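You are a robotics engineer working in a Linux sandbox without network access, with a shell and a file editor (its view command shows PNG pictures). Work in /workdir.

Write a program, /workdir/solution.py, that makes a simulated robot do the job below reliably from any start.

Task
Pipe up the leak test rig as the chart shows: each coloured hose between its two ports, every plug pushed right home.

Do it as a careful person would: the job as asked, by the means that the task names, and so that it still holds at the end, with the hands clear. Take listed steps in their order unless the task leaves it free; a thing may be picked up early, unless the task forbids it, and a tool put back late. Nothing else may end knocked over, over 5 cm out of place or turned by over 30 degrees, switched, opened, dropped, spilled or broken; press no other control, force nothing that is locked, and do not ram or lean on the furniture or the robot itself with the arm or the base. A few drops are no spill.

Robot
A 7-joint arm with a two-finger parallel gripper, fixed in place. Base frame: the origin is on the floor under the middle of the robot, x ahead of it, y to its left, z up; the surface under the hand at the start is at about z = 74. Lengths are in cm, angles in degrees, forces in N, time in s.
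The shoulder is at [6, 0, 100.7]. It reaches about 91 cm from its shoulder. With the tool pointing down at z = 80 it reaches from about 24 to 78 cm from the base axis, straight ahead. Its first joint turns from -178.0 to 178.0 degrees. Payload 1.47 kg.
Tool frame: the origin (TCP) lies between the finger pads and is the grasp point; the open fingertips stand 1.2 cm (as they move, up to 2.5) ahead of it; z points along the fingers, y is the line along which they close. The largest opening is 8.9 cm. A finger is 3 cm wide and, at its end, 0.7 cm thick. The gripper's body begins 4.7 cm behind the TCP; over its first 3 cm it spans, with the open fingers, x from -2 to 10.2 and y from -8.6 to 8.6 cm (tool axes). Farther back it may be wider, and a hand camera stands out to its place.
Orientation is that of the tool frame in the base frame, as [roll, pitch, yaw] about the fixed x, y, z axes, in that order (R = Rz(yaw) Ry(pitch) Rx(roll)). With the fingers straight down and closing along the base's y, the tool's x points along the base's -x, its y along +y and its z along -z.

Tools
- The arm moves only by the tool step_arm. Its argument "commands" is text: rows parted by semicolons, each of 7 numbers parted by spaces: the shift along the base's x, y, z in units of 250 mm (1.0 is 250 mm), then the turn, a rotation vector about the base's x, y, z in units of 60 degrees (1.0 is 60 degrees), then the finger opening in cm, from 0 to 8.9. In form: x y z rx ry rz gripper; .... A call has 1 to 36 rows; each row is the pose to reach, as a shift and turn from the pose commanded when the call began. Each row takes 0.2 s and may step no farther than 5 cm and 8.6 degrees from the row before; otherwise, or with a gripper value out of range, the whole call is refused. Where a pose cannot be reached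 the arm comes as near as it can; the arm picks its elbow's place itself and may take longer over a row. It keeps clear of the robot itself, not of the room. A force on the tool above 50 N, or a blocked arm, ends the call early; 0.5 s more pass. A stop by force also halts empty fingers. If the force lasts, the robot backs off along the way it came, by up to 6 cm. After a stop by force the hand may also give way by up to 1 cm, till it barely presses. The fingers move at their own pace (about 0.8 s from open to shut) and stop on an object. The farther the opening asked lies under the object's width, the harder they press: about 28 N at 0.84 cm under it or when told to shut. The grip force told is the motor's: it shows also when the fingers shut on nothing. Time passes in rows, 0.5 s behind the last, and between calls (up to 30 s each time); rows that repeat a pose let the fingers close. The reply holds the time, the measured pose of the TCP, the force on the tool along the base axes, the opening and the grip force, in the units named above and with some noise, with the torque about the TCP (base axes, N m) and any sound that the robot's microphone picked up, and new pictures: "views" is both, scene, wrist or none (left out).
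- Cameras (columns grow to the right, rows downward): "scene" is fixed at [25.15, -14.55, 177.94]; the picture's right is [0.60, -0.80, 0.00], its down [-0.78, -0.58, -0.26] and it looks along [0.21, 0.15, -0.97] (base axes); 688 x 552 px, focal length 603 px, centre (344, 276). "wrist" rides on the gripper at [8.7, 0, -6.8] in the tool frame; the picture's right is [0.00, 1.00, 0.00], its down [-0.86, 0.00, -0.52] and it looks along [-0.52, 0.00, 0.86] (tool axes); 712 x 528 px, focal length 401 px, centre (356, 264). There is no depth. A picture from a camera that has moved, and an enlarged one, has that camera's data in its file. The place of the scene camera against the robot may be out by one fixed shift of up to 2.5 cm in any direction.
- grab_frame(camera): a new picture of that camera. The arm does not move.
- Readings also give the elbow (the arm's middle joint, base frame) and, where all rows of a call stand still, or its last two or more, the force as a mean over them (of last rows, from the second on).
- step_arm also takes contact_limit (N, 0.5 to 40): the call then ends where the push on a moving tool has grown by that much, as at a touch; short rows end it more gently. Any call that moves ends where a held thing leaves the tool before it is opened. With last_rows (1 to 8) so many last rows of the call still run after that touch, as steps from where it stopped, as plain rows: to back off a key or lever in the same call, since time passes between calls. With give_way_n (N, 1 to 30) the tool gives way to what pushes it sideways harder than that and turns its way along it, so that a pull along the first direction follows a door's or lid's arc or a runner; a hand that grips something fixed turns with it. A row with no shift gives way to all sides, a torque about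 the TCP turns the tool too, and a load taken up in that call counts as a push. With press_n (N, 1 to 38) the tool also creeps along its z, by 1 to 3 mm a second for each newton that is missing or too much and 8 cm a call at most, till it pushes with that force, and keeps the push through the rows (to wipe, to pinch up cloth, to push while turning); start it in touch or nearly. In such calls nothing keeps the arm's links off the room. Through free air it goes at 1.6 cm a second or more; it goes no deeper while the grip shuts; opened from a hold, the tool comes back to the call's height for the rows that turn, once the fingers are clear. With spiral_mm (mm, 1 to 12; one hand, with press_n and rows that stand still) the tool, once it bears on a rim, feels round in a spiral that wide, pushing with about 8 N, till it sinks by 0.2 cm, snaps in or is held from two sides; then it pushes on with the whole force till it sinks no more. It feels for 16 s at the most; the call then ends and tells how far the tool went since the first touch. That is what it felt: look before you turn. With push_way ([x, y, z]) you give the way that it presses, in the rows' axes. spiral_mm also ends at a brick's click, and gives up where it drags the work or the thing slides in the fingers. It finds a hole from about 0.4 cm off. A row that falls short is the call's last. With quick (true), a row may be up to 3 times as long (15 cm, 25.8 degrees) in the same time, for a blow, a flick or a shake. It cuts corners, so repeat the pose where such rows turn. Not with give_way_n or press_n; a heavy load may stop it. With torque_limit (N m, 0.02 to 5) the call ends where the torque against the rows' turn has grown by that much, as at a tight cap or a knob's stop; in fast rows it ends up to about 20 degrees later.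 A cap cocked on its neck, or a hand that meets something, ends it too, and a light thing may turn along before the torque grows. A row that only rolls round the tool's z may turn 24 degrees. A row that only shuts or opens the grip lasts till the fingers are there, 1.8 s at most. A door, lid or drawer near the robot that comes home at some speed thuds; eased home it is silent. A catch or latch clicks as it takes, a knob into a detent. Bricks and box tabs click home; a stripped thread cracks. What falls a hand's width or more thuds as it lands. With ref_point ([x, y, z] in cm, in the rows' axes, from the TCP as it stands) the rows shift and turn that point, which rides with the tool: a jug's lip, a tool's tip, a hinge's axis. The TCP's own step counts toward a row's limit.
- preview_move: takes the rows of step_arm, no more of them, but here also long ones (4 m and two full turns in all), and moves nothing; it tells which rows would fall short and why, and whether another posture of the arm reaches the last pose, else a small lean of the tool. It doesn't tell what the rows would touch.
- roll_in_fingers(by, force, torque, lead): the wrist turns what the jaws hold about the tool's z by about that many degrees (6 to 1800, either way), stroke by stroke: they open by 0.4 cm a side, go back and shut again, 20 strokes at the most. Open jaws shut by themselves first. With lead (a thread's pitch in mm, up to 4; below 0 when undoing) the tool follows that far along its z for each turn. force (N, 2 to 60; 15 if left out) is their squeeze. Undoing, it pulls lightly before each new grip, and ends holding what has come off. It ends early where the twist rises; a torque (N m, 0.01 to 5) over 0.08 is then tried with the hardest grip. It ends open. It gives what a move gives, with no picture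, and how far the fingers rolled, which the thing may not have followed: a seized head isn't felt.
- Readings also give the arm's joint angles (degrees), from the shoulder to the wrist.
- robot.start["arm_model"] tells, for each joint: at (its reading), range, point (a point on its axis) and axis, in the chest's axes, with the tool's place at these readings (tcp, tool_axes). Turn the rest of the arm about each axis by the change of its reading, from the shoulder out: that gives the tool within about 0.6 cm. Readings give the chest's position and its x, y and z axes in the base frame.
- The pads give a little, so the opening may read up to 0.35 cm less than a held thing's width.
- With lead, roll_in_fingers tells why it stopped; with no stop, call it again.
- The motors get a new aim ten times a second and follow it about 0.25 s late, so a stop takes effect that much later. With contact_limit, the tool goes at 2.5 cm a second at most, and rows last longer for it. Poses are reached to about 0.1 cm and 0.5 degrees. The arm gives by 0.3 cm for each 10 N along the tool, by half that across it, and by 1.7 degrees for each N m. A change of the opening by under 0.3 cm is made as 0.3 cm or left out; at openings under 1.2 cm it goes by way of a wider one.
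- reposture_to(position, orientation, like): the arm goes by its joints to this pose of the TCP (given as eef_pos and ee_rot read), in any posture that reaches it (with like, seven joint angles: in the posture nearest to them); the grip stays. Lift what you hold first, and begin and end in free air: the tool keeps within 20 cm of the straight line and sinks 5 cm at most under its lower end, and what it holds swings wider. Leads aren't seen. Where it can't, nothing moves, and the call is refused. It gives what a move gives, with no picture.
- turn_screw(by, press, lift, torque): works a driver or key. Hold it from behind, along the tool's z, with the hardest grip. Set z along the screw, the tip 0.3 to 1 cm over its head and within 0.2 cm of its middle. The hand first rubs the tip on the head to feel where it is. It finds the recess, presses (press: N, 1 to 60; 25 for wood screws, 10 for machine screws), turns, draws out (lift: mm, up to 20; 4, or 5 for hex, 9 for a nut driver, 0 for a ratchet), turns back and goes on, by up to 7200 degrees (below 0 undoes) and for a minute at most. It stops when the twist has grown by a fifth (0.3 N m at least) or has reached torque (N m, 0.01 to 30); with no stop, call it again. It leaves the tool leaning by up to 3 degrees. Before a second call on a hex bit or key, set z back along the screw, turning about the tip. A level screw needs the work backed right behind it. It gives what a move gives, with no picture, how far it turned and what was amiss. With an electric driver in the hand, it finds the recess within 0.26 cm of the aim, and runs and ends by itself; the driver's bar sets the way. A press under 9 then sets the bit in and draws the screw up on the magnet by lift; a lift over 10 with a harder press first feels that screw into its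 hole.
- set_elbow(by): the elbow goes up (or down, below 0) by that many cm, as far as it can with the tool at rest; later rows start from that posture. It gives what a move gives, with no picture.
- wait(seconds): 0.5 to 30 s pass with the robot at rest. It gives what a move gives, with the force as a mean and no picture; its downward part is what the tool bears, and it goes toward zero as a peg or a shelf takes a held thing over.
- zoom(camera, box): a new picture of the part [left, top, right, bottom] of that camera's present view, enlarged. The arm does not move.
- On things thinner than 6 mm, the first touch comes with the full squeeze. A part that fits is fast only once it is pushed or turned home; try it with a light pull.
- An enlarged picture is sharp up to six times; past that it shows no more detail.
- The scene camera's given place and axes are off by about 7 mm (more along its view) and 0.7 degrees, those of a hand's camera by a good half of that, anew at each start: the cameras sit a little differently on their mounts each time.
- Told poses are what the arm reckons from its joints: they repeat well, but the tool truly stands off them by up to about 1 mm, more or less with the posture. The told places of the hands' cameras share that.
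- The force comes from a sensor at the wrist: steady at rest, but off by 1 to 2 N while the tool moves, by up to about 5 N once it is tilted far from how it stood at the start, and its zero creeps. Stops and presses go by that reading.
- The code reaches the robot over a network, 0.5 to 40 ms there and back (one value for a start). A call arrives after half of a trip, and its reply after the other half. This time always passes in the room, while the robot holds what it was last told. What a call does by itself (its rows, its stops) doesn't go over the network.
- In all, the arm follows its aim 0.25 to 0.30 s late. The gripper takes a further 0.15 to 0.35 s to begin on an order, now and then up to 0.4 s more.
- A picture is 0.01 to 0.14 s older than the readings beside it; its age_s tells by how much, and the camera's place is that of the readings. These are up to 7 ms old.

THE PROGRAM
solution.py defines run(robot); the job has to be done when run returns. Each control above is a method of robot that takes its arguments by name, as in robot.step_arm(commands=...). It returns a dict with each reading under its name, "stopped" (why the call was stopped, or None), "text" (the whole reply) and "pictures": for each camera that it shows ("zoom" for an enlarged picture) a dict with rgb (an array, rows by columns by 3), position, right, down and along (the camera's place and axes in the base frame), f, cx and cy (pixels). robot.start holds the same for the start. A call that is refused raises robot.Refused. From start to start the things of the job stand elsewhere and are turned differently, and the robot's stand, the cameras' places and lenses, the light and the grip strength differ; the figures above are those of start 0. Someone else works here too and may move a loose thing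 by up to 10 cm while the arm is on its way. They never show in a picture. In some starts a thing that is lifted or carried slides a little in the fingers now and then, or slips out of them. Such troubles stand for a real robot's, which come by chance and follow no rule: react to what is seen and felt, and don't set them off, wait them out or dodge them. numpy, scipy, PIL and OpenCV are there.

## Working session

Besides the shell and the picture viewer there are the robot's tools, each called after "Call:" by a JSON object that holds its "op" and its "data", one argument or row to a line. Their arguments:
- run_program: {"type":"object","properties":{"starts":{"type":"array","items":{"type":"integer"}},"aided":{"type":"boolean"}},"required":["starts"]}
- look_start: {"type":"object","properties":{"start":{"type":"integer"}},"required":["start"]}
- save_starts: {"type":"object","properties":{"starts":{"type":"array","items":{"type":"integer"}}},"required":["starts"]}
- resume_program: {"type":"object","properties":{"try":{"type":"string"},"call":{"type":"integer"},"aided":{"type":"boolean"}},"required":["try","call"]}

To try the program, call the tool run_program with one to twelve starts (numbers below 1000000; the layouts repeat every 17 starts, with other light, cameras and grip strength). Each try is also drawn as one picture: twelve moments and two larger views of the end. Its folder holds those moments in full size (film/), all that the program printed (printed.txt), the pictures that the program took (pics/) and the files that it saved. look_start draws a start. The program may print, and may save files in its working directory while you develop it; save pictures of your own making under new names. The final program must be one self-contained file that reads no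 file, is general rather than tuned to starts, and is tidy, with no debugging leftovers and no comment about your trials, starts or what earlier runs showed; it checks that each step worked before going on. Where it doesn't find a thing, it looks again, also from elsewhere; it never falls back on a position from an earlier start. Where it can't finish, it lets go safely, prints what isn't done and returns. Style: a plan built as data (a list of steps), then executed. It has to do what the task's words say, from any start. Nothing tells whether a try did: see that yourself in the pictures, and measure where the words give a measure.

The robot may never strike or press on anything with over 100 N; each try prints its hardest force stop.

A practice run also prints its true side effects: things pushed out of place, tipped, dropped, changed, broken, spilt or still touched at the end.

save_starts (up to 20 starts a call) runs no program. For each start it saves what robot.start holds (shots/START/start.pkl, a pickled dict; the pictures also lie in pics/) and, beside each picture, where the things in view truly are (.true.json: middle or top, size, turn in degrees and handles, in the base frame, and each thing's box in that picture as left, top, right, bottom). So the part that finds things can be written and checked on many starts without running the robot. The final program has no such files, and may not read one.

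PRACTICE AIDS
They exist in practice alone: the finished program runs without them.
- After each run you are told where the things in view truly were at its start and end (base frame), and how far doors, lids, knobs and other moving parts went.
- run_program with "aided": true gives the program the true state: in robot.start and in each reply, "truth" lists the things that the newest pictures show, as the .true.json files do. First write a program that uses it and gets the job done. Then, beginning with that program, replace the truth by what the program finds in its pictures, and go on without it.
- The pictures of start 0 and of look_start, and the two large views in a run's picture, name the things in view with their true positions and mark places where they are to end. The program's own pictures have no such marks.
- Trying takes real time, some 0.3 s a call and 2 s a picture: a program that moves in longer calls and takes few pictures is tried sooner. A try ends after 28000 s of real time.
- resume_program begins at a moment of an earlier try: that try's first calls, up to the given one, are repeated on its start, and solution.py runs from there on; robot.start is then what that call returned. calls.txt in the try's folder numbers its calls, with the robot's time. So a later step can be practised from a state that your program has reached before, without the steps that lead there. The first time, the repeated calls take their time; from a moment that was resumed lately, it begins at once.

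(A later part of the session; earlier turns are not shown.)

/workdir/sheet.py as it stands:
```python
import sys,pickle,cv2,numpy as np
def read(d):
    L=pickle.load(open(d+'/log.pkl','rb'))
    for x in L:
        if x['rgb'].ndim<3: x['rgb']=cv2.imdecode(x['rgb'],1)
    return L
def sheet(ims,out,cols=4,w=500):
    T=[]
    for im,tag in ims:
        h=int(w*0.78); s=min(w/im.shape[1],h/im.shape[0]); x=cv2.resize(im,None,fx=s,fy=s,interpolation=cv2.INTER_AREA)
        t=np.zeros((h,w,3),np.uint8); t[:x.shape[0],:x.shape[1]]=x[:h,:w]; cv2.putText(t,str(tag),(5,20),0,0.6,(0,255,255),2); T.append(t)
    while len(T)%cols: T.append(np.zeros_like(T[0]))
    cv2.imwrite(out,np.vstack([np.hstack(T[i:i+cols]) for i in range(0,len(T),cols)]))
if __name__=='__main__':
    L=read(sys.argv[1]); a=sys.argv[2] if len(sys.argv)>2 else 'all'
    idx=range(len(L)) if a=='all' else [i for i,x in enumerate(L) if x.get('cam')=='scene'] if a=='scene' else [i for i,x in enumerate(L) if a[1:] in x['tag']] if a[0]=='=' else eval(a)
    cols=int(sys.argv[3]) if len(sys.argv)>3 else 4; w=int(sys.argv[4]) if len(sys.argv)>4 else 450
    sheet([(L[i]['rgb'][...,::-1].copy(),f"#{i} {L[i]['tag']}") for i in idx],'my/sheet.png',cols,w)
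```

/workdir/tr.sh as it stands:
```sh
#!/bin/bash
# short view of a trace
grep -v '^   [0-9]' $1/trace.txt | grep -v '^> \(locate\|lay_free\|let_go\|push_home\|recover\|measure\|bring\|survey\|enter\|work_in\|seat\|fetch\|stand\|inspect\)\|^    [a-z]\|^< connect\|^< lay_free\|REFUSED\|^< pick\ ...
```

Call:
{"op": "run_program", "data": {
  "starts": [16,0,10,3,4,6,15,8],
  "aided": true
}}

```text
start 16: the program ran to its end; ended at 878 s after 741 calls; force stops 0; side effects: none; picture: runs/025_start16/film.png
truly, at the start (base frame, cm): blue air hose middle [29.5, 51.5, 74.3]; blue hose plug middle [22.4, 43.3, 74.7], turned -30.0 degrees; blue hose plug middle [26.1, 41.3, 74.7], turned -30.0 degrees; red air hose middle [71.8, 30.3, 74.3]; red hose plug middle [64.2, 22.7, 74.7], turned -34.0 degrees; red hose plug middle [67.6, 20.5, 74.8], turned -35.0 degrees; yellow air hose middle [20.8, 58.0, 74.3]; yellow hose plug middle [13.6, 51.1, 74.7], turned -50.0 degrees; yellow hose plug middle [16.3, 47.9, 74.7], turned -50.0 degrees; green air hose middle [28.2, 61.0, 74.3]; green hose plug middle [21.1, 53.0, 74.7], turned -30.0 degrees; green hose plug middle [24.7, 50.9, 74.7], turned -30.0 degrees; white air hose middle [70.4, 17.0, 74.3]; white hose plug middle [59.7, 16.5, 74.7], turned -77.0 degrees; white hose plug middle [60.7, 12.5, 74.7], turned -76.0 degrees
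truly, at the end (base frame, cm): blue air hose middle [44.9, 46.9, 86.6]; blue hose plug middle [47.9, 51.8, 79.6], turned -23.0 degrees; blue hose plug middle [38.3, 49.0, 79.2], turned 58.0 degrees; red air hose middle [54.5, 41.8, 82.1]; red hose plug middle [46.8, 39.1, 79.2], turned -123.0 degrees; red hose plug middle [51.4, 48.3, 79.6], turned 96.0 degrees; yellow air hose middle [48.0, 40.1, 84.0]; yellow hose plug middle [41.8, 44.0, 79.2], turned -85.0 degrees; yellow hose plug middle [54.9, 44.8, 79.6], turned 59.0 degrees; green air hose middle [62.3, 36.7, 81.9]; green hose plug middle [58.5, 41.2, 79.6], turned -41.0 degrees; green hose plug middle [58.6, 27.2, 79.2], turned 33.0 degrees; white air hose middle [57.0, 36.6, 88.8]; white hose plug middle [55.4, 30.4, 79.2], turned -70.0 degrees; white hose plug middle [62.0, 37.7, 79.6], turned 48.0 degrees
connect red OPEN: the plug fell out of the bore
All five hoses are piped up.
filled 10 {} clock 878.5 calls 741 real 1500

start 0: the program ran to its end; ended at 1674 s after 1339 calls; force stops 0; side effects: green hose a is still touched; green hose is still touched; white hose is still touched; picture: runs/025_start0/film.png
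truly, at the start (base frame, cm): blue air hose middle [39.6, 20.5, 74.5]; blue hose plug middle [30.5, 18.1, 74.7], turned -86.0 degrees; blue hose plug middle [30.8, 13.9, 74.7], turned -86.0 degrees; red air hose middle [41.1, -21.4, 74.3]; red hose plug middle [30.4, -19.5, 74.7], turned -64.0 degrees; red hose plug middle [32.2, -23.2, 74.7], turned -64.0 degrees; yellow air hose middle [44.0, 37.6, 74.3]; yellow hose plug middle [34.8, 43.2, 74.7], turned -110.0 degrees; yellow hose plug middle [33.4, 39.2, 74.7], turned -110.0 degrees; green air hose middle [51.8, 21.7, 74.3]; green hose plug middle [41.1, 22.8, 74.8], turned -85.0 degrees; green hose plug middle [41.5, 18.6, 74.8], turned -85.0 degrees; white air hose middle [43.6, -37.8, 74.3]; white hose plug middle [34.4, -32.3, 74.7], turned -109.0 degrees; white hose plug middle [33.0, -36.3, 74.7], turned -109.0 degrees
truly, at the end (base frame, cm): blue air hose middle [52.8, 15.4, 84.0]; blue hose plug middle [46.7, 12.6, 79.2], turned -178.0 degrees; blue hose plug middle [55.5, 7.8, 79.6], turned -31.0 degrees; red air hose middle [53.9, -2.6, 81.8]; red hose plug middle [55.5, 2.8, 79.6], turned -48.0 degrees; red hose plug middle [45.7, -0.4, 79.2], turned -17.0 degrees; yellow air hose middle [50.0, 2.4, 88.4]; yellow hose plug middle [55.5, -2.2, 79.6], turned -85.0 degrees; yellow hose plug middle [45.7, 6.6, 79.2], turned -169.0 degrees; green air hose middle [53.9, -14.3, 83.6]; green hose plug middle [55.8, -7.1, 81.0], turned -151.0 degrees; white air hose middle [50.2, -9.0, 80.3]; hose chart middle [78.3, -4.2, 87.3], turned -85.0 degrees
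connect red OPEN: the plug fell out of the bore
connect yellow B: the plug slipped out
connect yellow B: the hand was stopped at the port
connect yellow B: the plug cannot be reached
connect green SENSE: the plug slipped out
connect green C: the plug is no longer where it was seen
connect white D: no loose white plug was found
connect white D: no loose white plug was found
connect white D: no loose white plug was found
connect green SENSE: the plug is no longer where it was seen
connect green C: the plug is no longer where it was seen
connect green C: the fingers did not shut on the plug alone
connect green C: the plug slipped out
WATCHDOG
filled 8 {} clock 1673.9 calls 1336 real 2500

start 10: the program ran to its end; ended at 754 s after 629 calls; force stops 0; side effects: none; picture: runs/025_start10/film.png
truly, at the start (base frame, cm): blue air hose middle [20.9, 42.9, 74.8]; blue hose plug middle [14.0, 34.9, 74.7], turned -34.0 degrees; blue hose plug middle [17.5, 32.6, 74.7], turned -34.0 degrees; red air hose middle [43.9, 24.9, 77.8]; red hose plug middle [39.7, 17.1, 74.8], turned -35.0 degrees; red hose plug middle [43.4, 15.0, 74.7], turned -32.0 degrees; yellow air hose middle [6.4, 65.2, 74.3]; yellow hose plug middle [-0.8, 57.2, 74.7], turned -31.0 degrees; yellow hose plug middle [2.8, 55.1, 74.7], turned -31.0 degrees; green air hose middle [19.9, 47.1, 74.3]; green hose plug middle [10.2, 42.7, 74.7], turned -55.0 degrees; green hose plug middle [12.5, 39.2, 74.7], turned -55.0 degrees; white air hose middle [79.6, 15.0, 74.3]; white hose plug middle [68.9, 15.7, 74.7], turned -83.0 degrees; white hose plug middle [69.4, 11.5, 74.7], turned -83.0 degrees; hose chart middle [55.3, 60.0, 87.3], turned -52.0 degrees
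truly, at the end (base frame, cm): blue air hose middle [32.3, 43.0, 83.0]; blue hose plug middle [37.3, 48.3, 79.6], turned -20.0 degrees; blue hose plug middle [27.7, 45.5, 79.2], turned 53.0 degrees; red air hose middle [35.0, 43.6, 84.6]; red hose plug middle [40.8, 44.7, 79.6], turned 158.0 degrees; red hose plug middle [36.1, 35.6, 79.2], turned -3.0 degrees; yellow air hose middle [37.6, 36.7, 87.2]; yellow hose plug middle [44.3, 41.2, 79.6], turned 101.0 degrees; yellow hose plug middle [31.1, 40.5, 79.2], turned -86.0 degrees; green air hose middle [51.3, 33.7, 81.9]; green hose plug middle [48.0, 23.7, 79.2], turned -106.0 degrees; green hose plug middle [47.9, 37.7, 79.6], turned -100.0 degrees; white air hose middle [46.9, 32.2, 88.5]; white hose plug middle [44.8, 26.9, 79.2], turned -113.0 degrees; white hose plug middle [51.4, 34.1, 79.6], turned -124.0 degrees
connect red OPEN: the fingers did not shut on the plug alone
All five hoses are piped up.
filled 10 {} clock 754.5 calls 629 real 1247

start 3: the program ran to its end; ended at 734 s after 598 calls; force stops 0; side effects: none; picture: runs/025_start3/film.png
truly, at the start (base frame, cm): blue air hose middle [30.0, 63.3, 74.3]; blue hose plug middle [21.2, 57.2, 74.7], turned -44.0 degrees; blue hose plug middle [24.2, 54.2, 74.7], turned -44.0 degrees; red air hose middle [58.9, 25.2, 74.3]; red hose plug middle [51.8, 17.0, 74.7], turned -23.0 degrees; red hose plug middle [55.6, 15.3, 74.7], turned -23.0 degrees; yellow air hose middle [15.0, 61.9, 74.7]; yellow hose plug middle [5.5, 57.6, 74.7], turned -59.0 degrees; yellow hose plug middle [7.7, 54.0, 74.7], turned -59.0 degrees; green air hose middle [21.8, 73.1, 74.3]; green hose plug middle [15.3, 64.6, 74.7], turned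 -26.0 degrees; green hose plug middle [19.0, 62.7, 74.7], turned -26.0 degrees; white air hose middle [62.5, 10.6, 74.3]; white hose plug middle [53.3, 4.9, 74.7], turned -47.0 degrees; white hose plug middle [56.2, 1.9, 74.7], turned -47.0 degrees
truly, at the end (base frame, cm): blue air hose middle [36.0, 45.5, 84.0]; blue hose plug middle [40.8, 51.8, 79.6], turned -174.0 degrees; blue hose plug middle [31.2, 49.0, 79.2], turned 45.0 degrees; red air hose middle [37.2, 43.2, 84.3]; red hose plug middle [39.7, 39.1, 79.2], turned -126.0 degrees; red hose plug middle [44.3, 48.3, 79.6], turned 86.0 degrees; yellow air hose middle [38.6, 42.8, 84.4]; yellow hose plug middle [34.7, 44.0, 79.2], turned -77.0 degrees; yellow hose plug middle [47.9, 44.7, 79.6], turned 46.0 degrees; green air hose middle [47.2, 35.4, 82.4]; green hose plug middle [51.4, 41.2, 79.6], turned 53.0 degrees; green hose plug middle [51.6, 27.2, 79.2], turned 45.0 degrees; white air hose middle [46.4, 34.3, 85.2]; white hose plug middle [48.4, 30.4, 79.2], turned -118.0 degrees; white hose plug middle [54.9, 37.7, 79.6], turned 119.0 degrees
connect blue IN: the fingers did not shut on the plug alone
All five hoses are piped up.
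filled 10 {} clock 734.4 calls 598 real 1225

start 4: the program ran to its end; ended at 1000 s after 859 calls; force stops 0; side effects: none; picture: runs/025_start4/film.png
truly, at the start (base frame, cm): blue air hose middle [27.0, 47.5, 74.3]; blue hose plug middle [16.9, 43.8, 74.7], turned -60.0 degrees; blue hose plug middle [19.0, 40.2, 74.7], turned -60.0 degrees; red air hose middle [70.7, 17.5, 74.6]; red hose plug middle [60.2, 16.3, 74.7], turned -72.0 degrees; red hose plug middle [60.9, 13.1, 74.8], turned -74.0 degrees; yellow air hose middle [12.9, 53.9, 75.2]; yellow hose plug middle [6.4, 45.5, 74.7], turned -22.0 degrees; yellow hose plug middle [10.2, 43.9, 74.8], turned -23.0 degrees; green air hose middle [14.4, 61.8, 74.3]; green hose plug middle [9.9, 52.1, 74.7], turned -14.0 degrees; green hose plug middle [14.0, 51.1, 74.7], turned -14.0 degrees; white air hose middle [65.9, 10.1, 74.3]; white hose plug middle [60.8, 0.6, 74.7], turned -17.0 degrees; white hose plug middle [64.9, -0.6, 74.7], turned -18.0 degrees
truly, at the end (base frame, cm): blue air hose middle [39.6, 39.0, 82.9]; blue hose plug middle [40.8, 44.7, 79.6], turned -132.0 degrees; blue hose plug middle [31.2, 41.9, 79.2], turned -83.0 degrees; red air hose middle [40.8, 36.9, 88.2]; red hose plug middle [39.7, 32.0, 79.2], turned 53.0 degrees; red hose plug middle [44.3, 41.2, 79.6], turned 140.0 degrees; yellow air hose middle [41.3, 38.7, 89.5]; yellow hose plug middle [34.7, 37.0, 79.2], turned -27.0 degrees; yellow hose plug middle [47.9, 37.7, 79.6], turned 70.0 degrees; green air hose middle [47.1, 27.8, 83.4]; green hose plug middle [51.4, 34.1, 79.6], turned 61.0 degrees; green hose plug middle [51.6, 20.2, 79.2], turned 45.0 degrees; white air hose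 middle [49.6, 29.8, 88.4]; white hose plug middle [48.4, 23.3, 79.2], turned -116.0 degrees; white hose plug middle [55.0, 30.6, 79.6], turned 53.0 degrees
connect blue AIR: the plug fell out of the bore
connect green SENSE: the plug slipped out
connect white D: something is under the fingers
All five hoses are piped up.
filled 10 {} clock 1000.2 calls 856 real 1508

start 6: the program ran to its end; ended at 1534 s after 1378 calls; force stops 3, the hardest at 60 N; side effects: none; picture: runs/025_start6/film.png
truly, at the start (base frame, cm): blue air hose middle [40.9, 14.4, 74.3]; blue hose plug middle [30.2, 15.9, 74.7], turned -87.0 degrees; blue hose plug middle [30.4, 11.7, 74.7], turned -87.0 degrees; red air hose middle [39.0, -30.6, 74.3]; red hose plug middle [28.9, -26.9, 74.7], turned -98.0 degrees; red hose plug middle [28.2, -31.1, 74.7], turned -98.0 degrees; yellow air hose middle [37.8, 22.4, 74.3]; yellow hose plug middle [27.3, 25.0, 74.7], turned -92.0 degrees; yellow hose plug middle [27.2, 20.8, 74.7], turned -92.0 degrees; green air hose middle [50.3, 27.3, 74.3]; green hose plug middle [39.9, 30.2, 74.7], turned -95.0 degrees; green hose plug middle [39.6, 26.0, 74.7], turned -95.0 degrees; white air hose middle [47.1, -39.5, 74.3]; white hose plug middle [37.3, -43.9, 74.7], turned -54.0 degrees; white hose plug middle [39.8, -47.3, 74.7], turned -54.0 degrees; hose chart middle [70.9, -5.8, 87.3], turned -80.0 degrees
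truly, at the end (base frame, cm): blue air hose middle [49.6, 3.1, 81.4]; blue hose plug middle [50.5, 2.8, 79.6], turned 164.0 degrees; blue hose plug middle [41.7, 7.6, 79.2], turned -172.0 degrees; red air hose middle [46.2, -8.3, 83.2]; red hose plug middle [50.5, -2.2, 79.6], turned 174.0 degrees; red hose plug middle [40.7, -5.4, 79.2], turned -1.0 degrees; yellow air hose middle [39.4, 4.8, 79.6]; yellow hose plug middle [38.6, 3.6, 75.5], turned 89.0 degrees; yellow hose plug middle [39.8, 4.7, 77.0], turned 94.0 degrees; green air hose middle [50.3, 27.3, 74.4]; green hose plug middle [39.9, 30.2, 74.8], turned -95.0 degrees; green hose plug middle [39.7, 26.7, 74.7], turned -98.0 degrees; white air hose middle [47.1, -39.5, 74.3]; white hose plug middle [37.3, -43.9, 74.7], turned -54.0 degrees; white hose plug middle [39.8, -47.3, 74.7], turned -54.0 degrees; hose chart middle [70.9, -5.8, 87.3], turned -80.0 degrees
connect blue IN: the plug cannot be reached
connect blue IN: the plug slipped out
connect blue IN: the plug does not find the bore
connect yellow B: the fingers did not shut on the plug alone
connect yellow B: the fingers did not shut on the plug alone
connect yellow B: the hand was stopped while carrying
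connect yellow B: the hand was stopped while carrying
connect yellow SHUT: the plug did not snap in
connect yellow SHUT: the plug did not snap in
connect yellow SHUT: the plug did not snap in
connect yellow SHUT: the plug fell out of the bore
connect yellow SHUT: the plug is no longer where it was seen
connect yellow SHUT: the plug is no longer where it was seen
connect yellow SHUT: the plug does not find the bore
connect yellow SHUT: the plug is no longer where it was seen
WATCHDOG
filled 4 {} clock 1534.1 calls 1375 real 2502

start 15: the program ran to its end; ended at 1026 s after 839 calls; force stops 0; side effects: none; picture: runs/025_start15/film.png
truly, at the start (base frame, cm): blue air hose middle [30.2, 42.1, 74.3]; blue hose plug middle [26.3, 32.6, 74.7], turned -20.0 degrees; blue hose plug middle [30.2, 31.1, 74.7], turned -20.0 degrees; red air hose middle [76.7, 20.0, 74.4]; red hose plug middle [66.3, 15.8, 74.8], turned -60.0 degrees; red hose plug middle [70.1, 11.8, 74.7], turned -54.0 degrees; yellow air hose middle [25.6, 72.7, 74.3]; yellow hose plug middle [19.5, 63.8, 74.7], turned -23.0 degrees; yellow hose plug middle [23.3, 62.2, 74.7], turned -23.0 degrees; green air hose middle [22.8, 53.8, 74.3]; green hose plug middle [17.0, 44.7, 74.7], turned -20.0 degrees; green hose plug middle [20.9, 43.3, 74.7], turned -20.0 degrees; white air hose middle [66.8, 16.0, 74.3]; white hose plug middle [60.5, 7.2, 74.7], turned -24.0 degrees; white hose plug middle [64.4, 5.6, 74.7], turned -28.0 degrees
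truly, at the end (base frame, cm): blue air hose middle [46.0, 40.0, 81.4]; blue hose plug middle [38.3, 42.0, 79.2], turned -145.0 degrees; blue hose plug middle [47.9, 44.7, 79.6], turned -101.0 degrees; red air hose middle [45.3, 40.0, 83.9]; red hose plug middle [51.4, 41.2, 79.6], turned 33.0 degrees; red hose plug middle [46.8, 32.0, 79.2], turned 42.0 degrees; yellow air hose middle [48.0, 33.5, 85.6]; yellow hose plug middle [41.8, 37.0, 79.2], turned 174.0 degrees; yellow hose plug middle [54.9, 37.7, 79.6], turned 83.0 degrees; green air hose middle [54.9, 28.2, 85.5]; green hose plug middle [58.6, 20.2, 79.2], turned -105.0 degrees; green hose plug middle [58.5, 34.1, 79.6], turned 17.0 degrees; white air hose middle [61.3, 23.8, 86.3]; white hose plug middle [55.4, 23.3, 79.2], turned -118.0 degrees; white hose plug middle [62.0, 30.6, 79.6], turned 109.0 degrees
connect red OPEN: the fingers did not shut on the plug alone
connect red A: the fingers did not shut on the plug alone
connect yellow SHUT: the plug slipped out
connect yellow SHUT: the plug fell out of the bore
connect yellow SHUT: the fingers did not shut on the plug alone
connect yellow SHUT: the plug cannot be reached
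connect yellow B: no loose yellow plug was found
connect yellow B: the plug cannot be reached
All five hoses are piped up.
filled 10 {} clock 1026.1 calls 839 real 1605

start 8: the program ran to its end; ended at 1716 s after 1334 calls; force stops 0; side effects: none; picture: runs/025_start8/film.png
truly, at the start (base frame, cm): blue air hose middle [29.8, 65.6, 75.2]; blue hose plug middle [26.0, 60.4, 74.7], turned -40.0 degrees; blue hose plug middle [29.2, 57.6, 74.7], turned -41.0 degrees; red air hose middle [68.2, 30.3, 75.0]; red hose plug middle [60.1, 24.5, 74.9], turned 116.0 degrees; red hose plug middle [61.2, 22.2, 74.7], turned 144.0 degrees; yellow air hose middle [22.5, 72.5, 74.5]; yellow hose plug middle [11.7, 69.8, 74.8], turned -65.0 degrees; yellow hose plug middle [14.5, 65.5, 75.2], turned -63.0 degrees; green air hose middle [18.0, 68.2, 74.5]; green hose plug middle [14.0, 58.7, 74.7], turned -11.0 degrees; green hose plug middle [17.2, 57.3, 74.7], turned -12.0 degrees; white air hose middle [66.7, 23.0, 74.9]; white hose plug middle [66.1, 12.5, 74.8], turned 8.0 degrees; white hose plug middle [69.5, 12.7, 74.8], turned 4.0 degrees; hose chart middle [50.5, 65.2, 87.3], turned -41.0 degrees
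truly, at the end (base frame, cm): blue air hose middle [29.0, 44.4, 79.4]; blue hose plug middle [31.2, 49.0, 79.2], turned -49.0 degrees; blue hose plug middle [31.0, 45.0, 76.3], turned 113.0 degrees; red air hose middle [38.0, 45.4, 85.4]; red hose plug middle [44.3, 48.3, 79.6], turned 175.0 degrees; red hose plug middle [39.7, 39.1, 79.2], turned 35.0 degrees; yellow air hose middle [44.0, 48.2, 82.6]; yellow hose plug middle [34.7, 44.1, 79.2], turned -137.0 degrees; yellow hose plug middle [47.9, 44.8, 79.6], turned -143.0 degrees; green air hose middle [54.3, 37.4, 81.0]; green hose plug middle [51.4, 41.2, 79.6], turned 51.0 degrees; white air hose middle [53.1, 36.0, 82.5]; white hose plug middle [54.9, 37.7, 79.6], turned -156.0 degrees; hose chart middle [50.5, 65.2, 87.3], turned -41.0 degrees
connect white D: the plug fell out of the bore
connect white D: the plug is no longer where it was seen
connect white D: something is under the fingers
connect white D: something is under the fingers
connect white D: the plug is no longer where it was seen
connect white D: the plug is no longer where it was seen
connect white D: the plug does not lie fit for a grasp
connect white D: no loose white plug was found
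connect white D: the plug is no longer where it was seen
connect white D: the plug cannot be reached
connect blue IN: no loose blue plug was found
connect blue IN: no loose blue plug was found
connect blue IN: no loose blue plug was found
connect blue IN: the fingers did not shut on the plug alone
connect blue IN: the plug fell out of the bore
connect blue IN: the plug cannot be reached
connect blue IN: something is under the fingers
WATCHDOG
filled 9 {} clock 1716.3 calls 1319 real 2502
```

```bash
cd /workdir; for s in 0 6; do echo == $s; ./tr.sh runs/025_start$s 520; done
```

```text
== 0
< survey [55.49 -2.12 74.03] -90.0 order ['blue', 'red', 'yellow', 'green', 'white'] mount[0.10 -0.50 -0.15][-0.08 0.11 0.03]
AIR:; blue [-20.2 -25.2 0.9] az-86 dip0 s1.00 | blue [-16.0 -24.9 0.9] az-86 dip0 s1.00; pick a30 r0 k0 cost3.0; f0.0/1.00; f0.0/1.00; lean 180; [-0.63 -0.00 2.81] ang32.2 y-0.000 s3.75 err[-0.03 -0.08 -0.03] T4; enter 0.51>0.67 n115; in 0.93 n9; seat 1.76 w0.89 F29 n13
IN:; blue [-10.7 -15.6 1.5] az-144 dip27 s0.94; pick a30 r-45 k6 cost7.3; f0.1/1.00; f0.0/1.00; [-0.61 0.07 2.86] ang31.7 y0.087 s3.96 err[0.06 -0.05 0.09] T6; enter 0.46>0.81 n7; in 0.90 n4; seat 1.61 w0.89 F19 n10
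OPEN:; red [17.3 -25.2 0.9] az-65 dip0 s1.00 | red [21.1 -23.4 0.9] az-65 dip0 s1.00; pick a36 r0 k0 cost4.1; f0.1/1.00; f0.0/1.00; lean 200; [-0.32 0.03 2.95] ang37.9 y0.035 s3.87 err[-0.00 -0.11 0.02] T11; enter 0.42>1.45 n30; in 1.72 n4; ! seat the plug fell out of the bore
OPEN:; red [-4.6 -19.9 1.0] az-144 dip1 s1.00 | red [-2.1 -9.7 5.1] az-151 dip0 s1.00; pick a42 r0 k0 cost3.9; f0.0/1.00; f0.0/1.00; lean -20; [-0.31 -0.04 2.91] ang44.0 y-0.052 s3.50 err[-0.05 -0.10 0.12] T1; enter 0.49>0.79 n26; in 0.92 n4; seat 1.49 w0.84 F20 n8
A:; red [-7.3 -15.9 1.3] az-13 dip20 s0.95; pick a30 r10 k0 cost6.3; f0.0/1.00; f0.0/1.00; [-0.61 -0.06 2.85] ang32.3 y-0.070 s3.89 err[-0.00 -0.23 0.18] T4; enter 0.43>0.74 n17; in 0.83 n7; seat 1.71 w0.84 F26 n13
SHUT:; yellow [-45.4 -20.8 0.8] az-110 dip0 s1.00 | yellow [-41.4 -22.2 0.8] az-110 dip0 s1.00; pick a30 r10 k0 cost4.6; f0.0/1.00; f0.0/1.00; lean -20; [-0.76 -0.03 2.91] ang31.8 y-0.035 s3.92 err[0.06 0.08 -0.03] T0; enter 0.55>1.11 n7; in 1.55S n1; seat 1.52 w0.89 F18 n7
B:; yellow [0.3 -15.9 1.0] az7 dip2 s0.99; pick a42 r10 k-6 cost10.2; f0.0/1.00; f0.0/1.00; ! pick the plug slipped out; ! fetch the plug slipped out
B:; yellow [0.8 -16.1 1.0] az6 dip0 s1.00; pick a36 r0 k12 cost10.4; f0.0/1.00; f0.0/1.00; [-0.67 0.28 3.12] ang38.0 y0.292 s3.27 err[-0.01 -0.25 0.17] T17; ! enter the hand was stopped at the port
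B:; yellow [-6.7 -6.3 2.4] az100 dip40 s0.80; ! fetch the plug cannot be reached
B:; > unplug yellow SHUT -20 ; lean 180; [-0.39 0.00 2.88] ang29.8 y0.000 s3.62 err[-0.05 -0.10 -0.06] T4; enter 0.65>1.10 n15; in 1.61S n2; seat 1.52 w0.89 F16 n6
B:; yellow [-8.8 -15.5 1.6] az-64 dip31 s0.98; pick a36 r20 k0 cost5.0; f0.1/1.00; f0.1/1.00; [-0.33 -0.03 3.05] ang38.0 y-0.035 s3.58 err[0.00 -0.00 0.07] T6; enter 0.52>0.88 n7; in 1.07 n4; seat 1.57 w0.92 F26 n11
SENSE:; green [-22.0 -14.1 0.9] az-92 dip1 s0.98 | green [-24.8 -14.5 0.9] az-82 dip-1 s0.98; pick a75 r0 k0 op2.3 cost3.7; f0.0/0.99; f0.0/0.97; > put_down None ; green [-27.7 -22.7 1.1] az-95 dip7 s0.86 | green [-25.7 -21.9 1.0] az-67 dip-2 s0.84; pick a90 r10 k0 op1.6 sh2.9 cost5.4; f0.0/0.86; f0.1/0.88; > put_down None ; ! put_down the plug slipped out; ! fetch the plug slipped out
SENSE:; green [-36.7 -20.2 1.0] az-78 dip-3 s0.86 | green [-38.8 -19.8 1.1] az-104 dip6 s0.84; pick a90 r0 k0 op1.6 sh2.9 cost5.7; f0.0/0.86; f0.0/0.88; > put_down None ; green [-33.1 -22.8 0.9] az-91 dip-3 s0.88 | green [-35.2 -22.0 1.0] az-116 dip6 s0.87; pick a90 r0 k0 op1.6 sh2.9 cost5.2; f0.1/0.87; f0.1/0.90; > put_down None ; green [-39.2 -23.0 1.0] az-120 dip4 s0.99 | green [-35.0 -23.6 1.0] az-82 dip-1 s0.98; pick a30 r-10 k0 cost3.6; f0.0/1.00; f0.0/1.00; [-0.61 -0.04 3.25] ang32.0 y-0.035 s3.21 err[0.00 0
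C:; green [11.2 -35.2 -3.5] az-84 dip45 s0.81; pick a60 r-45 k-22 sh1.0 cost6.7; f0.1/0.98; ! pick the plug is no longer where it was seen; ! fetch the plug is no longer where it was seen
C:; green [11.3 -35.2 -3.2] az-79 dip38 s0.75; pick a75 r-45 k-22 cost8.7; f0.1/0.99; f0.0/1.00; > put_down SENSE ; green [22.7 -23.2 1.3] az-2 dip22 s0.90; pick a30 r-20 k0 cost2.1; f0.1/0.91; f0.0/0.81; [-0.56 0.00 2.83] ang32.0 y0.000 s0.00 err[-0.03 0.04 0.08] T2; enter 0.50>0.96 n7; in 1.43S n2; seat 1.52 w0.89 F18 n8
FILL:; white [30.1 -21.2 0.8] az-109 dip1 s1.00 | white [34.0 -22.6 0.8] az-109 dip0 s1.00; pick a30 r0 k0 cost3.6; f0.1/1.00; f0.0/1.00; lean 200; [-0.62 0.03 2.82] ang32.0 y0.035 s3.26 err[-0.00 0.02 0.07] T1; enter 0.55>1.10 n7; in 1.41S n1; seat 1.58 w0.84 F19 n6
D:; ! locate no loose white plug was found; ! fetch no loose white plug was found
D:; ! locate no loose white plug was found; ! fetch no loose white plug was found
D:; ! locate no loose white plug was found; ! fetch no loose white plug was found
D:; > unplug white FILL 0 ; lean 200; [-0.50 0.01 2.66] ang29.9 y0.017 s2.85 err[-0.00 -0.03 0.05] T2; enter 0.49>1.02 n7; in 1.47S n3; seat 1.39 w0.84 F20 n7; > check_ports ; lift blue 0.2 ('[0.01 -0.08 -0.03]', 1); lift blue 0.3 ('[0.01 -0.08 -0.03]', 0); lift red 0.2 ('[0.01 -0.08 -0.03]', 1); lift red -0.1 ('[0.01 -0.08 -0.03]', 0); lift yellow 0.1 ('[0.01 -0.08 -0.03]', 0); lift yellow -0.0 ('[0.01 -0.08 -0.03]', 0); lift green None ('[-7.09 8.52 -4.43]', 85); lift green None ('[-15.99 1.62 -4.63]', 72); lift 
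SENSE:; green [6.4 -16.9 1.1] az-138 dip9 s0.86 | green [3.2 -16.0 1.1] az-173 dip-33 s0.77; pick a42 r-32 k0 op2.3 cost11.2; f0.0/0.93; ! pick the plug is no longer where it was seen; ! fetch the plug is no longer where it was seen
SENSE:; green [6.4 -16.9 1.1] az-138 dip5 s0.84 | green [3.2 -16.0 1.2] az-180 dip14 s0.70; pick a75 r-32 k12 op2.3 cost8.4; f0.0/0.95; f0.0/0.95; > put_down None ; green [24.6 -23.2 1.1] az-87 dip-8 s0.98 | green [21.7 -25.1 1.1] az-83 dip19 s0.97; pick a36 r0 k0 cost3.4; f0.1/0.97; f0.0/0.97; [-0.36 -0.03 2.83] ang38.1 y-0.035 s3.55 err[0.02 -0.02 0.11] T1; enter 0.48>0.96 n36; in 1.42S n1; seat 1.52 w0.89 F22 n7
C:; green [13.8 -19.6 1.2] az-150 dip17 s0.79; pick a30 r-20 k0 cost3.9; f0.0/0.00; ! pick the plug is no longer where it was seen; ! fetch the plug is no longer where it was seen
C:; green [11.5 -18.9 1.0] az-157 dip9 s0.95; pick a30 r-32 k6 op2.3 cost4.3; f2.3/0.88; f0.0/-0.03; ! pick the fingers did not shut on the plug alone; ! fetch the fingers did not shut on the plug alone
C:; green [3.7 -16.7 1.1] az-149 dip3 s0.92; pick a60 r-32 k12 op2.3 cost9.3; f0.0/0.91; f0.0/0.91; ! pick the plug slipped out; ! fetch the plug slipped out
C:; > unplug green SENSE -60 ; lean 20; [-0.49 -0.00 2.80] ang30.0 y0.000 s0.00 err[-0.08 0.24 0.93] T5; enter 0.04>0.23 n64; in 0.63S n1; seat 1.52 w0.92 F23 n7
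C:; green [22.8 -21.7 0.8] az-59 dip-1 s0.99; pick a42 r-10 k-12 cost6.7; f0.0/0.97; f0.2/0.95; lean -20; [-0.31 -0.00 3.16] ang44.4 y0.000 s0.00 err[-0.34 0.04 0.26] T15; 

== 6
< survey [50.38 -7.28 73.96] -90.0 order ['blue', 'red', 'yellow', 'green', 'white'] mount[-0.21 0.21 0.40][-0.06 0.32 0.43]
AIR:; blue [-18.9 -20.2 1.0] az-87 dip1 s1.00 | blue [-23.1 -20.4 1.0] az-87 dip1 s1.00; pick a36 r10 k0 cost3.6; f0.0/1.00; f0.0/1.00; [-0.60 0.01 2.92] ang38.0 y0.017 s3.57 err[-0.05 -0.04 -0.01] T2; enter 0.51>1.07 n7; in 1.44S n1; seat 1.55 w0.88 F20 n7
IN:; blue [-5.7 -15.9 1.1] az7 dip3 s0.92; ! fetch the plug cannot be reached
IN:; > unplug blue AIR 0 ; lean 180; [-0.53 -0.05 2.63] ang30.0 y-0.070 s3.33 err[-0.04 0.01 0.04] T1; enter 0.46>0.78 n7; in 0.85 n4; seat 1.62 w0.88 F25 n10
IN:; blue [-19.6 -12.7 1.0] az-102 dip5 s0.99; pick a75 r10 k0 op2.3 cost2.1; f0.0/1.00; f0.0/1.00; ! pick the plug slipped out; ! fetch the plug slipped out
IN:; blue [-20.8 -14.8 0.9] az-106 dip1 s1.00; pick a75 r0 k0 cost0.1; f0.0/1.00; f0.0/1.00; > put_down AIR ; blue [-30.5 -15.1 0.9] az-133 dip0 s1.00; pick a36 r0 k0 cost2.4; f0.0/1.00; f0.0/1.00; lean 180; [-0.41 -0.00 2.95] ang38.0 y0.000 s0.00 err[0.03 -1.08 0.01] T2; ! enter the plug does not find the bore; > put_down AIR 
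IN:; blue [-27.3 -10.8 1.2] az-169 dip19 s0.81; pick a36 r10 k0 cost2.2; f0.1/1.00; f0.0/1.00; lean 180; [-0.45 -0.03 2.88] ang38.1 y-0.035 s3.47 err[-0.02 0.00 0.02] T1; enter 0.82>0.98 n18; in 1.48S n3; seat 1.34 w0.92 F21 n7
OPEN:; red [23.9 -22.4 0.9] az-99 dip-0 s1.00 | red [19.7 -21.8 0.9] az-98 dip0 s1.00; pick a30 r0 k0 cost3.5; f0.0/1.00; f0.0/1.00; [-0.68 0.03 2.68] ang32.2 y0.035 s3.59 err[0.03 -0.10 0.04] T1; enter 0.56>1.02 n7; in 1.46S n3; seat 1.55 w0.88 F22 n7
A:; red [-3.5 -16.7 2.3] az136 dip87 s0.78; pick a42 r-30 k0 op2.3 cost7.2; f0.1/0.82; f0.1/0.84; lean -20; [-0.11 0.02 3.08] ang44.1 y0.017 s3.58 err[0.01 0.07 -0.02] T7; enter 0.47>0.76 n7; in 0.85 n6; seat 1.65 w0.88 F21 n10
SHUT:; yellow [-32.6 -19.7 0.9] az-126 dip1 s1.00 | yellow [-28.2 -23.3 0.9] az-120 dip1 s1.00; pick a30 r0 k0 cost5.4; f0.0/1.00; f0.0/1.00; [-0.66 -0.00 2.79] ang32.1 y-0.000 s4.05 err[-0.06 0.00 -0.06] T2; enter 0.55>1.08 n7; in 1.12 n4; seat 1.64 w0.88 F24 n10
B:; yellow [0.3 -16.0 1.0] az11 dip1 s0.99; pick a120 r0 k-12 cost8.7; f0.0/1.00; f0.1/0.84; ! pick the fingers did not shut on the plug alone; ! fetch the fingers did not shut on the plug alone
B:; yellow [0.4 -16.0 1.0] az12 dip3 s1.00; pick a120 r0 k-12 cost11.1; f0.0/0.99; f0.2/0.82; ! pick the fingers did not shut on the plug alone; ! fetch the fingers did not shut on the plug alone
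B:; yellow [0.6 -15.9 0.9] az11 dip1 s1.00; pick a120 r10 k0 cost13.5; f0.0/1.00; f0.2/0.83; > put_down SHUT ; ! put_down the hand was stopped while carrying; ! fetch the hand was stopped while carrying; > put_down SHUT ; ! put_down the hand was stopped while carrying; ! recover the hand was stopped while carrying
B:; > unplug yellow SHUT 0 ; lean 180; [-0.57 -0.05 2.56] ang29.7 y-0.087 s2.92 err[0.02 0.13 0.00] T3; enter 0.55>0.82 n20; in 1.03 n9; seat 1.52 w0.83 F19 n8
B:; yellow [-0.2 -20.0 1.0] az-40 dip3 s0.98; pick a75 r-20 k0 op2.3 cost4.7; f0.0/0.89; f0.0/0.87; > put_down SHUT ; ! put_down the hand was stopped while carrying; ! fetch the hand was stopped while carrying; > put_down SHUT ; > check_ports ; lift blue 0.2 ('[0.11 0.07 0.04]', 1); lift blue 0.1 ('[0.11 0.08 0.04]', 1); lift red 0.1 ('[0.12 0.07 0.04]', 2); lift red -0.1 ('[0.12 0.08 0.04]', 1); lift yellow None ('[-12.68 23.97 -4.16]', 72)
SHUT:; yellow [-32.7 -22.7 1.3] az-120 dip23 s0.83 | yellow [-36.5 -17.6 1.6] az-144 dip-20 s0.75; pick a30 r-10 k0 cost6.8; f0.0/0.95; f0.0/0.95; [-0.58 0.03 2.81] ang32.5 y0.035 s4.01 err[-0.04 -0.27 0.05] T8; enter 0.50>0.78 n7; in 0.92 n7; ! seat the plug did not snap in; > put_down None 
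SHUT:; yellow [-15.1 -19.3 1.1] az-6 dip15 s0.82 | yellow [-19.1 -24.9 0.8] az174 dip-6 s0.81; pick a30 r-10 k0 cost5.4; f0.0/0.82; f0.0/0.81; [-0.45 0.04 2.95] ang32.3 y0.035 s3.52 err[-0.08 -0.09 -0.19] T4; enter 0.80>1.10 n8; in 1.23 n4; ! seat the plug did not snap in; > put_down None 
SHUT:; yellow [-14.9 -19.8 1.3] az-1 dip23 s0.90 | yellow [-18.4 -26.0 1.1] az-174 dip-7 s0.82; pick a30 r0 k0 cost7.8; f0.0/0.91; f0.0/0.90; [-0.63 -0.01 2.83] ang32.1 y-0.017 s4.09 err[0.02 -0.25 -0.01] T8; enter 0.47>0.80 n7; in 0.88 n7; ! seat the plug did not snap in; > put_down None 
SHUT:; yellow [-18.2 -25.1 0.9] az-177 dip2 s0.88 | yellow [-14.6 -19.1 1.2] az0 dip19 s0.81; pick a30 r0 k0 cost7.0; f0.0/0.82; f0.0/0.80; [-0.58 0.05 2.83] ang32.2 y0.052 s3.56 err[-0.03 -0.13 -0.05] T12; enter 0.38>0.72 n115; in 0.91 n4; ! seat the plug fell out of the bore
SHUT:; yellow [-9.1 -13.5 1.8] az44 dip-0 s0.83 | yellow [-11.8 -12.1 4.5] az-135 dip14 s0.71; pick a30 r0 k0 cost9.0; f0.0/0.57; ! pick the plug is no longer where it was seen; ! fetch the plug is no longer where it was seen
SHUT:; yellow [-9.1 -13.5 1.8] az44 dip-2 s0.84 | yellow [-11.7 -12.0 4.3] az-135 dip4 s0.75; pick a36 r0 k0 cost14.7; f0.0/0.55; ! pick the plug is no longer where it was seen; ! fetch the plug is no longer where it was seen
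SHUT:; yellow [-8.8 -13.2 0.8] az43 dip6 s0.82 | yellow [-11.4 -16.0 1.4] az-138 dip4 s0.74; pick a90 r20 k0 op1.6 sh2.9 cost12.8; f0.2/0.84; f0.1/0.88; > put_down None ; yellow [-29.9 -15.6 1.0] az75 dip1 s0.91; pick a30 r-10 k0 cost7.1; f0.0/0.89; f0.0/0.90; [-0.67 -0.00 2.89] ang32.2 y0.000 s0.00 err[-0.03 -0.59 -0.08] T0; ! enter the plug does not find the bore
SHUT:; yellow [-10.8 -13.2 1.8] az-93 dip4 s0.77 | yellow [-10.4 -11.0 8.3] az138 dip-1 s0.68; pick a30 r20 k12 op2.3 cost12.1; f0.1/-0.04; ! pick the plug is no longer where it was seen; ! fetch the plug is no longer where it was seen
SHUT:; yellow [-10.8 -13.3 1.7] az-92 dip2 s0.75 | yellow [-12.8 -10.1 5.2] az-137 dip13 s0.64; pick a60 r-32 k12 cost14.4; 
```

```bash
cd /workdir; for s in 8; do echo == $s; ./tr.sh runs/025_start$s 430; done; python sheet.py runs/025_start8 scene 6 300
```

```text
== 8
< survey [47.91 44.82 73.93] -45.1 order ['yellow', 'green', 'white', 'red', 'blue'] mount[0.35 -0.22 0.18][0.25 -0.03 -0.01]
SHUT:; yellow [-43.3 -8.0 0.9] az-110 dip4 s1.00 | yellow [-38.3 -9.0 1.4] az-108 dip1 s1.00; pick a75 r-10 k0 cost2.9; f0.1/1.00; f0.1/1.00; > put_down None ; yellow [-42.0 -14.1 1.0] az-138 dip3 s1.00 | yellow [-37.9 -16.1 1.0] az-131 dip5 s1.00; pick a30 r0 k0 cost3.0; f0.1/1.00; f0.0/0.99; lean 180; [-0.62 -0.00 2.65] ang32.1 y-0.000 s3.16 err[-0.03 0.11 -0.05] T1; enter 0.44>1.01 n7; in 1.42S n1; seat 1.53 w0.88 F19 n7
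B:; yellow [-4.5 -33.3 -1.7] az-98 dip51 s0.88; pick a30 r15 k6 cost2.1; f0.0/1.00; f0.1/1.00; lean 180; [-0.51 0.04 3.00] ang32.0 y0.035 s3.56 err[0.11 0.03 -0.12] T2; enter 0.56>1.11 n7; in 1.65S n3; seat 1.52 w0.93 F20 n9
SENSE:; green [-33.0 -14.2 0.9] az-143 dip1 s0.99 | green [-31.5 -16.3 0.9] az-150 dip1 s0.99; pick a36 r0 k0 op2.3 cost7.1; f0.0/0.95; f0.0/0.96; [-0.42 -0.00 2.84] ang38.0 y-0.000 s3.94 err[0.03 0.03 -0.04] T3; enter 0.47>0.91 n7; in 1.05 n4; seat 1.48 w0.88 F21 n10
C:; green [10.3 -33.3 -1.5] az-76 dip47 s0.73; pick a30 r0 k-6 cost2.6; f0.1/0.98; f0.0/0.98; [-0.47 -0.05 2.92] ang32.1 y-0.052 s2.90 err[0.06 -0.01 -0.06] T4; enter 0.49>1.03 n7; in 1.53S n3; seat 1.53 w0.88 F20 n9
FILL:; white [35.8 -9.9 0.9] az-38 dip1 s0.99 | white [38.0 -7.4 0.9] az-42 dip-1 s0.96; pick a36 r10 k0 cost3.4; f0.0/1.00; f0.1/1.00; lean 180; [-0.44 0.02 3.21] ang37.9 y0.017 s3.31 err[0.15 -0.05 -0.09] T1; enter 0.56>1.10 n7; in 1.13 n4; seat 1.55 w0.88 F24 n11
D:; white [9.0 -17.6 1.2] az-164 dip21 s0.93; pick a42 r-45 k0 cost2.4; f0.0/0.93; f0.0/0.85; lean -20; [-0.34 -0.05 3.30] ang44.1 y-0.052 s3.65 err[0.11 -0.11 0.03] T4; enter 0.45>0.97 n7; in 1.26 n4; ! seat the plug fell out of the bore; > put_down FILL 
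D:; white [20.2 -18.0 2.2] az7 dip57 s0.92; pick a36 r0 k0 cost2.3; f0.0/0.00; ! pick the plug is no longer where it was seen; ! fetch the plug is no longer where it was seen
D:; white [22.6 -11.9 1.0] az33 dip22 s0.95; pick a36 r20 k0 cost5.7; f0.7/1.00; f2.6/0.98; ! pick something is under the fingers; ! fetch something is under the fingers; > check_ports ; lift yellow -0.0 ('[-0.05 -0.04 0.07]', 1); lift yellow -0.0 ('[-0.01 -0.02 0.07]', 0); lift green 0.2 ('[-0.03 -0.07 0.07]', 1); lift green 0.2 ('[0.06 -0.07 0.07]', 1); lift white None ('[1.63 -1.06 -0.13]', 90)
FILL:; white [24.8 -10.1 1.2] az10 dip19 s0.99; pick a42 r20 k0 cost5.2; f0.0/1.00; f0.0/0.99; lean 200; [-0.19 0.08 2.99] ang44.2 y0.087 s2.99 err[0.03 0.07 0.02] T2; enter 0.46>0.78 n7; in 1.04 n4; seat 1.57 w0.88 F24 n12
D:; white [18.5 -6.4 1.9] az-28 dip15 s0.74; pick a42 r-10 k-6 cost11.4; f0.0/0.73; f0.1/0.76; ! pick something is under the fingers; ! fetch something is under the fingers
D:; white [18.3 -6.5 1.5] az-30 dip1 s0.77 | white [-3.5 -10.5 5.2] az8 dip37 s0.69; pick a30 r0 k0 cost6.6; f0.2/0.19; ! pick the plug is no longer where it was seen; ! fetch the plug is no longer where it was seen
D:; white [18.3 -6.5 1.8] az-28 dip7 s0.73; pick a75 r-20 k12 sh1.0 cost5.0; f0.0/0.73; f0.0/0.78; > put_down FILL ; white [20.1 -4.8 1.2] az-13 dip12 s0.84; pick a42 r-20 k0 cost6.5; f0.0/-0.05; ! pick the plug is no longer where it was seen; ! fetch the plug is no longer where it was seen
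D:; > unplug white FILL -80 ; lean 180; [-0.47 0.01 2.82] ang30.0 y0.017 s3.06 err[0.05 -0.01 -0.02] T2; enter 0.39>0.95 n6; in 1.41S n3; seat 1.46 w0.93 F20 n7
D:; white [10.5 -16.5 1.1] az-138 dip9 s0.85; pick a75 r-32 k12 op2.3 cost5.6; f0.0/0.79; f0.1/0.81; > put_down FILL ; white [13.2 -19.0 0.9] az-134 dip1 s0.96; pick a90 r10 k0 cost1.6; f0.0/1.00; f0.1/0.90; > put_down FILL ; white [10.4 -18.5 1.0] az-139 dip-1 s0.93; pick a75 r-10 k0 cost2.2; f0.0/1.00; f0.0/0.92; > put_down FILL ; ! fetch the plug does not lie fit for a grasp
D:; > unplug white FILL 0 ; lean 180; [-0.49 0.02 3.10] ang29.8 y0.017 s3.01 err[0.03 0.01 -0.01] T2; enter 0.52>1.02 n7; in 1.52S n1; seat 1.52 w0.88 F16 n7
D:; ! locate no loose white plug was found; ! fetch no loose white plug was found
D:; white [12.6 -9.6 5.9] az-68 dip44 s0.77; pick a30 r-45 k12 op2.3 cost17.6; f0.0/0.32; ! pick the plug is no longer where it was seen; ! fetch the plug is no longer where it was seen
D:; white [12.7 -9.5 5.9] az-66 dip30 s0.79; ! fetch the plug cannot be reached
D:; > unplug white FILL -80 ; lean 180; [-0.51 -0.00 2.82] ang30.0 y-0.000 s3.10 err[0.11 -0.08 -0.06] T2; enter 0.55>1.02 n7; in 1.05 n4; seat 1.54 w0.88 F22 n10
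D:; white [24.9 -9.4 0.9] az53 dip-5 s0.76; pick a75 r10 k0 op2.3 cost3.2; f0.1/1.00; f0.1/1.00; > put_down FILL ; white [24.3 -25.2 1.2] az-71 dip-13 s0.98; pick a42 r-10 k0 cost3.8; f0.1/1.00; f0.0/1.00; lean -20; [-0.29 0.05 3.07] ang44.0 y0.052 s2.99 err[0.05 0.07 -0.01] T2; enter 0.49>1.00 n7; in 1.08 n4; seat 1.55 w0.93 F27 n14
OPEN:; red [27.5 -11.6 0.8] az-144 dip0 s1.00 | red [24.2 -7.2 0.7] az-148 dip-0 s1.00; pick a120 r0 k0 cost2.8; f0.2/0.96; f0.1/0.96; > put_down None ; red [27.0 -14.0 0.9] az178 dip1 s1.00 | red [28.4 -7.5 0.8] az168 dip-1 s0.99; pick a30 r10 k0 cost2.7; f0.1/1.00; f0.0/1.00; lean -20; [-0.85 0.01 2.93] ang32.0 y0.017 s3.88 err[-0.07 0.23 -0.09] T1; enter 0.56>1.09 n7; in 1.54S n2; seat 1.36 w0.93 F19 n7
A:; red [0.1 -21.4 1.2] az-30 dip18 s0.92; pick a36 r0 k0 cost1.0; f0.1/1.00; f0.0/1.00; lean 180; [-0.32 0.05 3.05] ang38.3 y0.052 s3.01 err[0.07 0.03 -0.05] T1; enter 0.52>1.04 n7; in 1.52S n3; seat 1.55 w0.88 F20 n9
AIR:; blue [-21.9 -4.0 0.7] az-80 dip-1 s0.99 | blue [-26.6 -4.7 0.7] az-85 dip-1 s0.98; pick a90 r0 k0 sh1.0 cost2.1; f0.1/1.00; f0.0/1.00; > put_down None ; blue [-24.0 -23.0 0.9] az-89 dip1 s1.00 | blue [-17.6 -19.3 0.9] az-66 dip-0 s1.00; pick a30 r0 k0 cost4.2; f0.0/1.00; f0.1/1.00; lean 180; [-0.63 0.01 2.73] ang32.3 y0.017 s2.91 err[0.08 0.06 -0.02] T2; enter 0.52>1.05 n7; in 1.40S n2; seat 1.59 w0.93 F16 n8
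IN:; ! locate no loose blue plug was found; ! fetch no loose blue plug was found
IN:; ! locate no loose blue plug was found; ! fetch no loose blue plug was found
IN:; ! locate no loose blue plug was found; ! fetch no loose blue plug was found
IN:; > unplug blue AIR -20 ; lean 160; [-0.46 0.02 2.90] ang30.0 y0.017 s3.71 err[0.06 -0.08 -0.12] T1; enter 0.54>1.06 n7; in 1.57S n2; seat 1.45 w0.93 F20 n7
IN:; blue [-20.7 -6.8 1.4] az62 dip25 s0.98; pick a30 r-32 k0 cost4.3; f0.0/1.00; f0.2/1.00; ! pick the fingers did not shut on the plug alone; ! fetch the fingers did not shut on the plug alone
IN:; blue [-20.2 -5.3 1.0] az61 dip19 s0.92; pick a30 r10 k0 cost4.2; f0.0/1.00; f0.2/0.85; lean 180; [-0.56 -0.00 2.85] ang32.0 y0.000 s0.00 err[-0.27 0.38 -0.89] T21; enter 1.09>1.20 n9; in 1.32 n4; ! seat the plug fell out of the bore
IN:; blue [-12.4 -8.2 4.9] az-22 dip19 s0.83; ! fetch the plug cannot be reached
IN:; > unplug blue AIR -80 ; lean 180; [-0.56 0.02 2.74] ang29.7 y0.017 s3.03 err[0.05 0.05 -0.02] T2; enter 0.52>1.03 n7; in 1.48S n1; seat 1.53 w0.93 F19 n8
IN:; blue [-13.0 -12.5 2.3] az-166 dip37 s0.87; pick a30 r-15 k-6 cost8.8; f0.0/0.96; f0.9/0.96; ! pick something is under the fingers; ! fetch something is under the fingers
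IN:; blue [-12.2 -11.9 2.2] az171 dip38 s0.77; pick a42 r-30 k0 cost8.7; 
```

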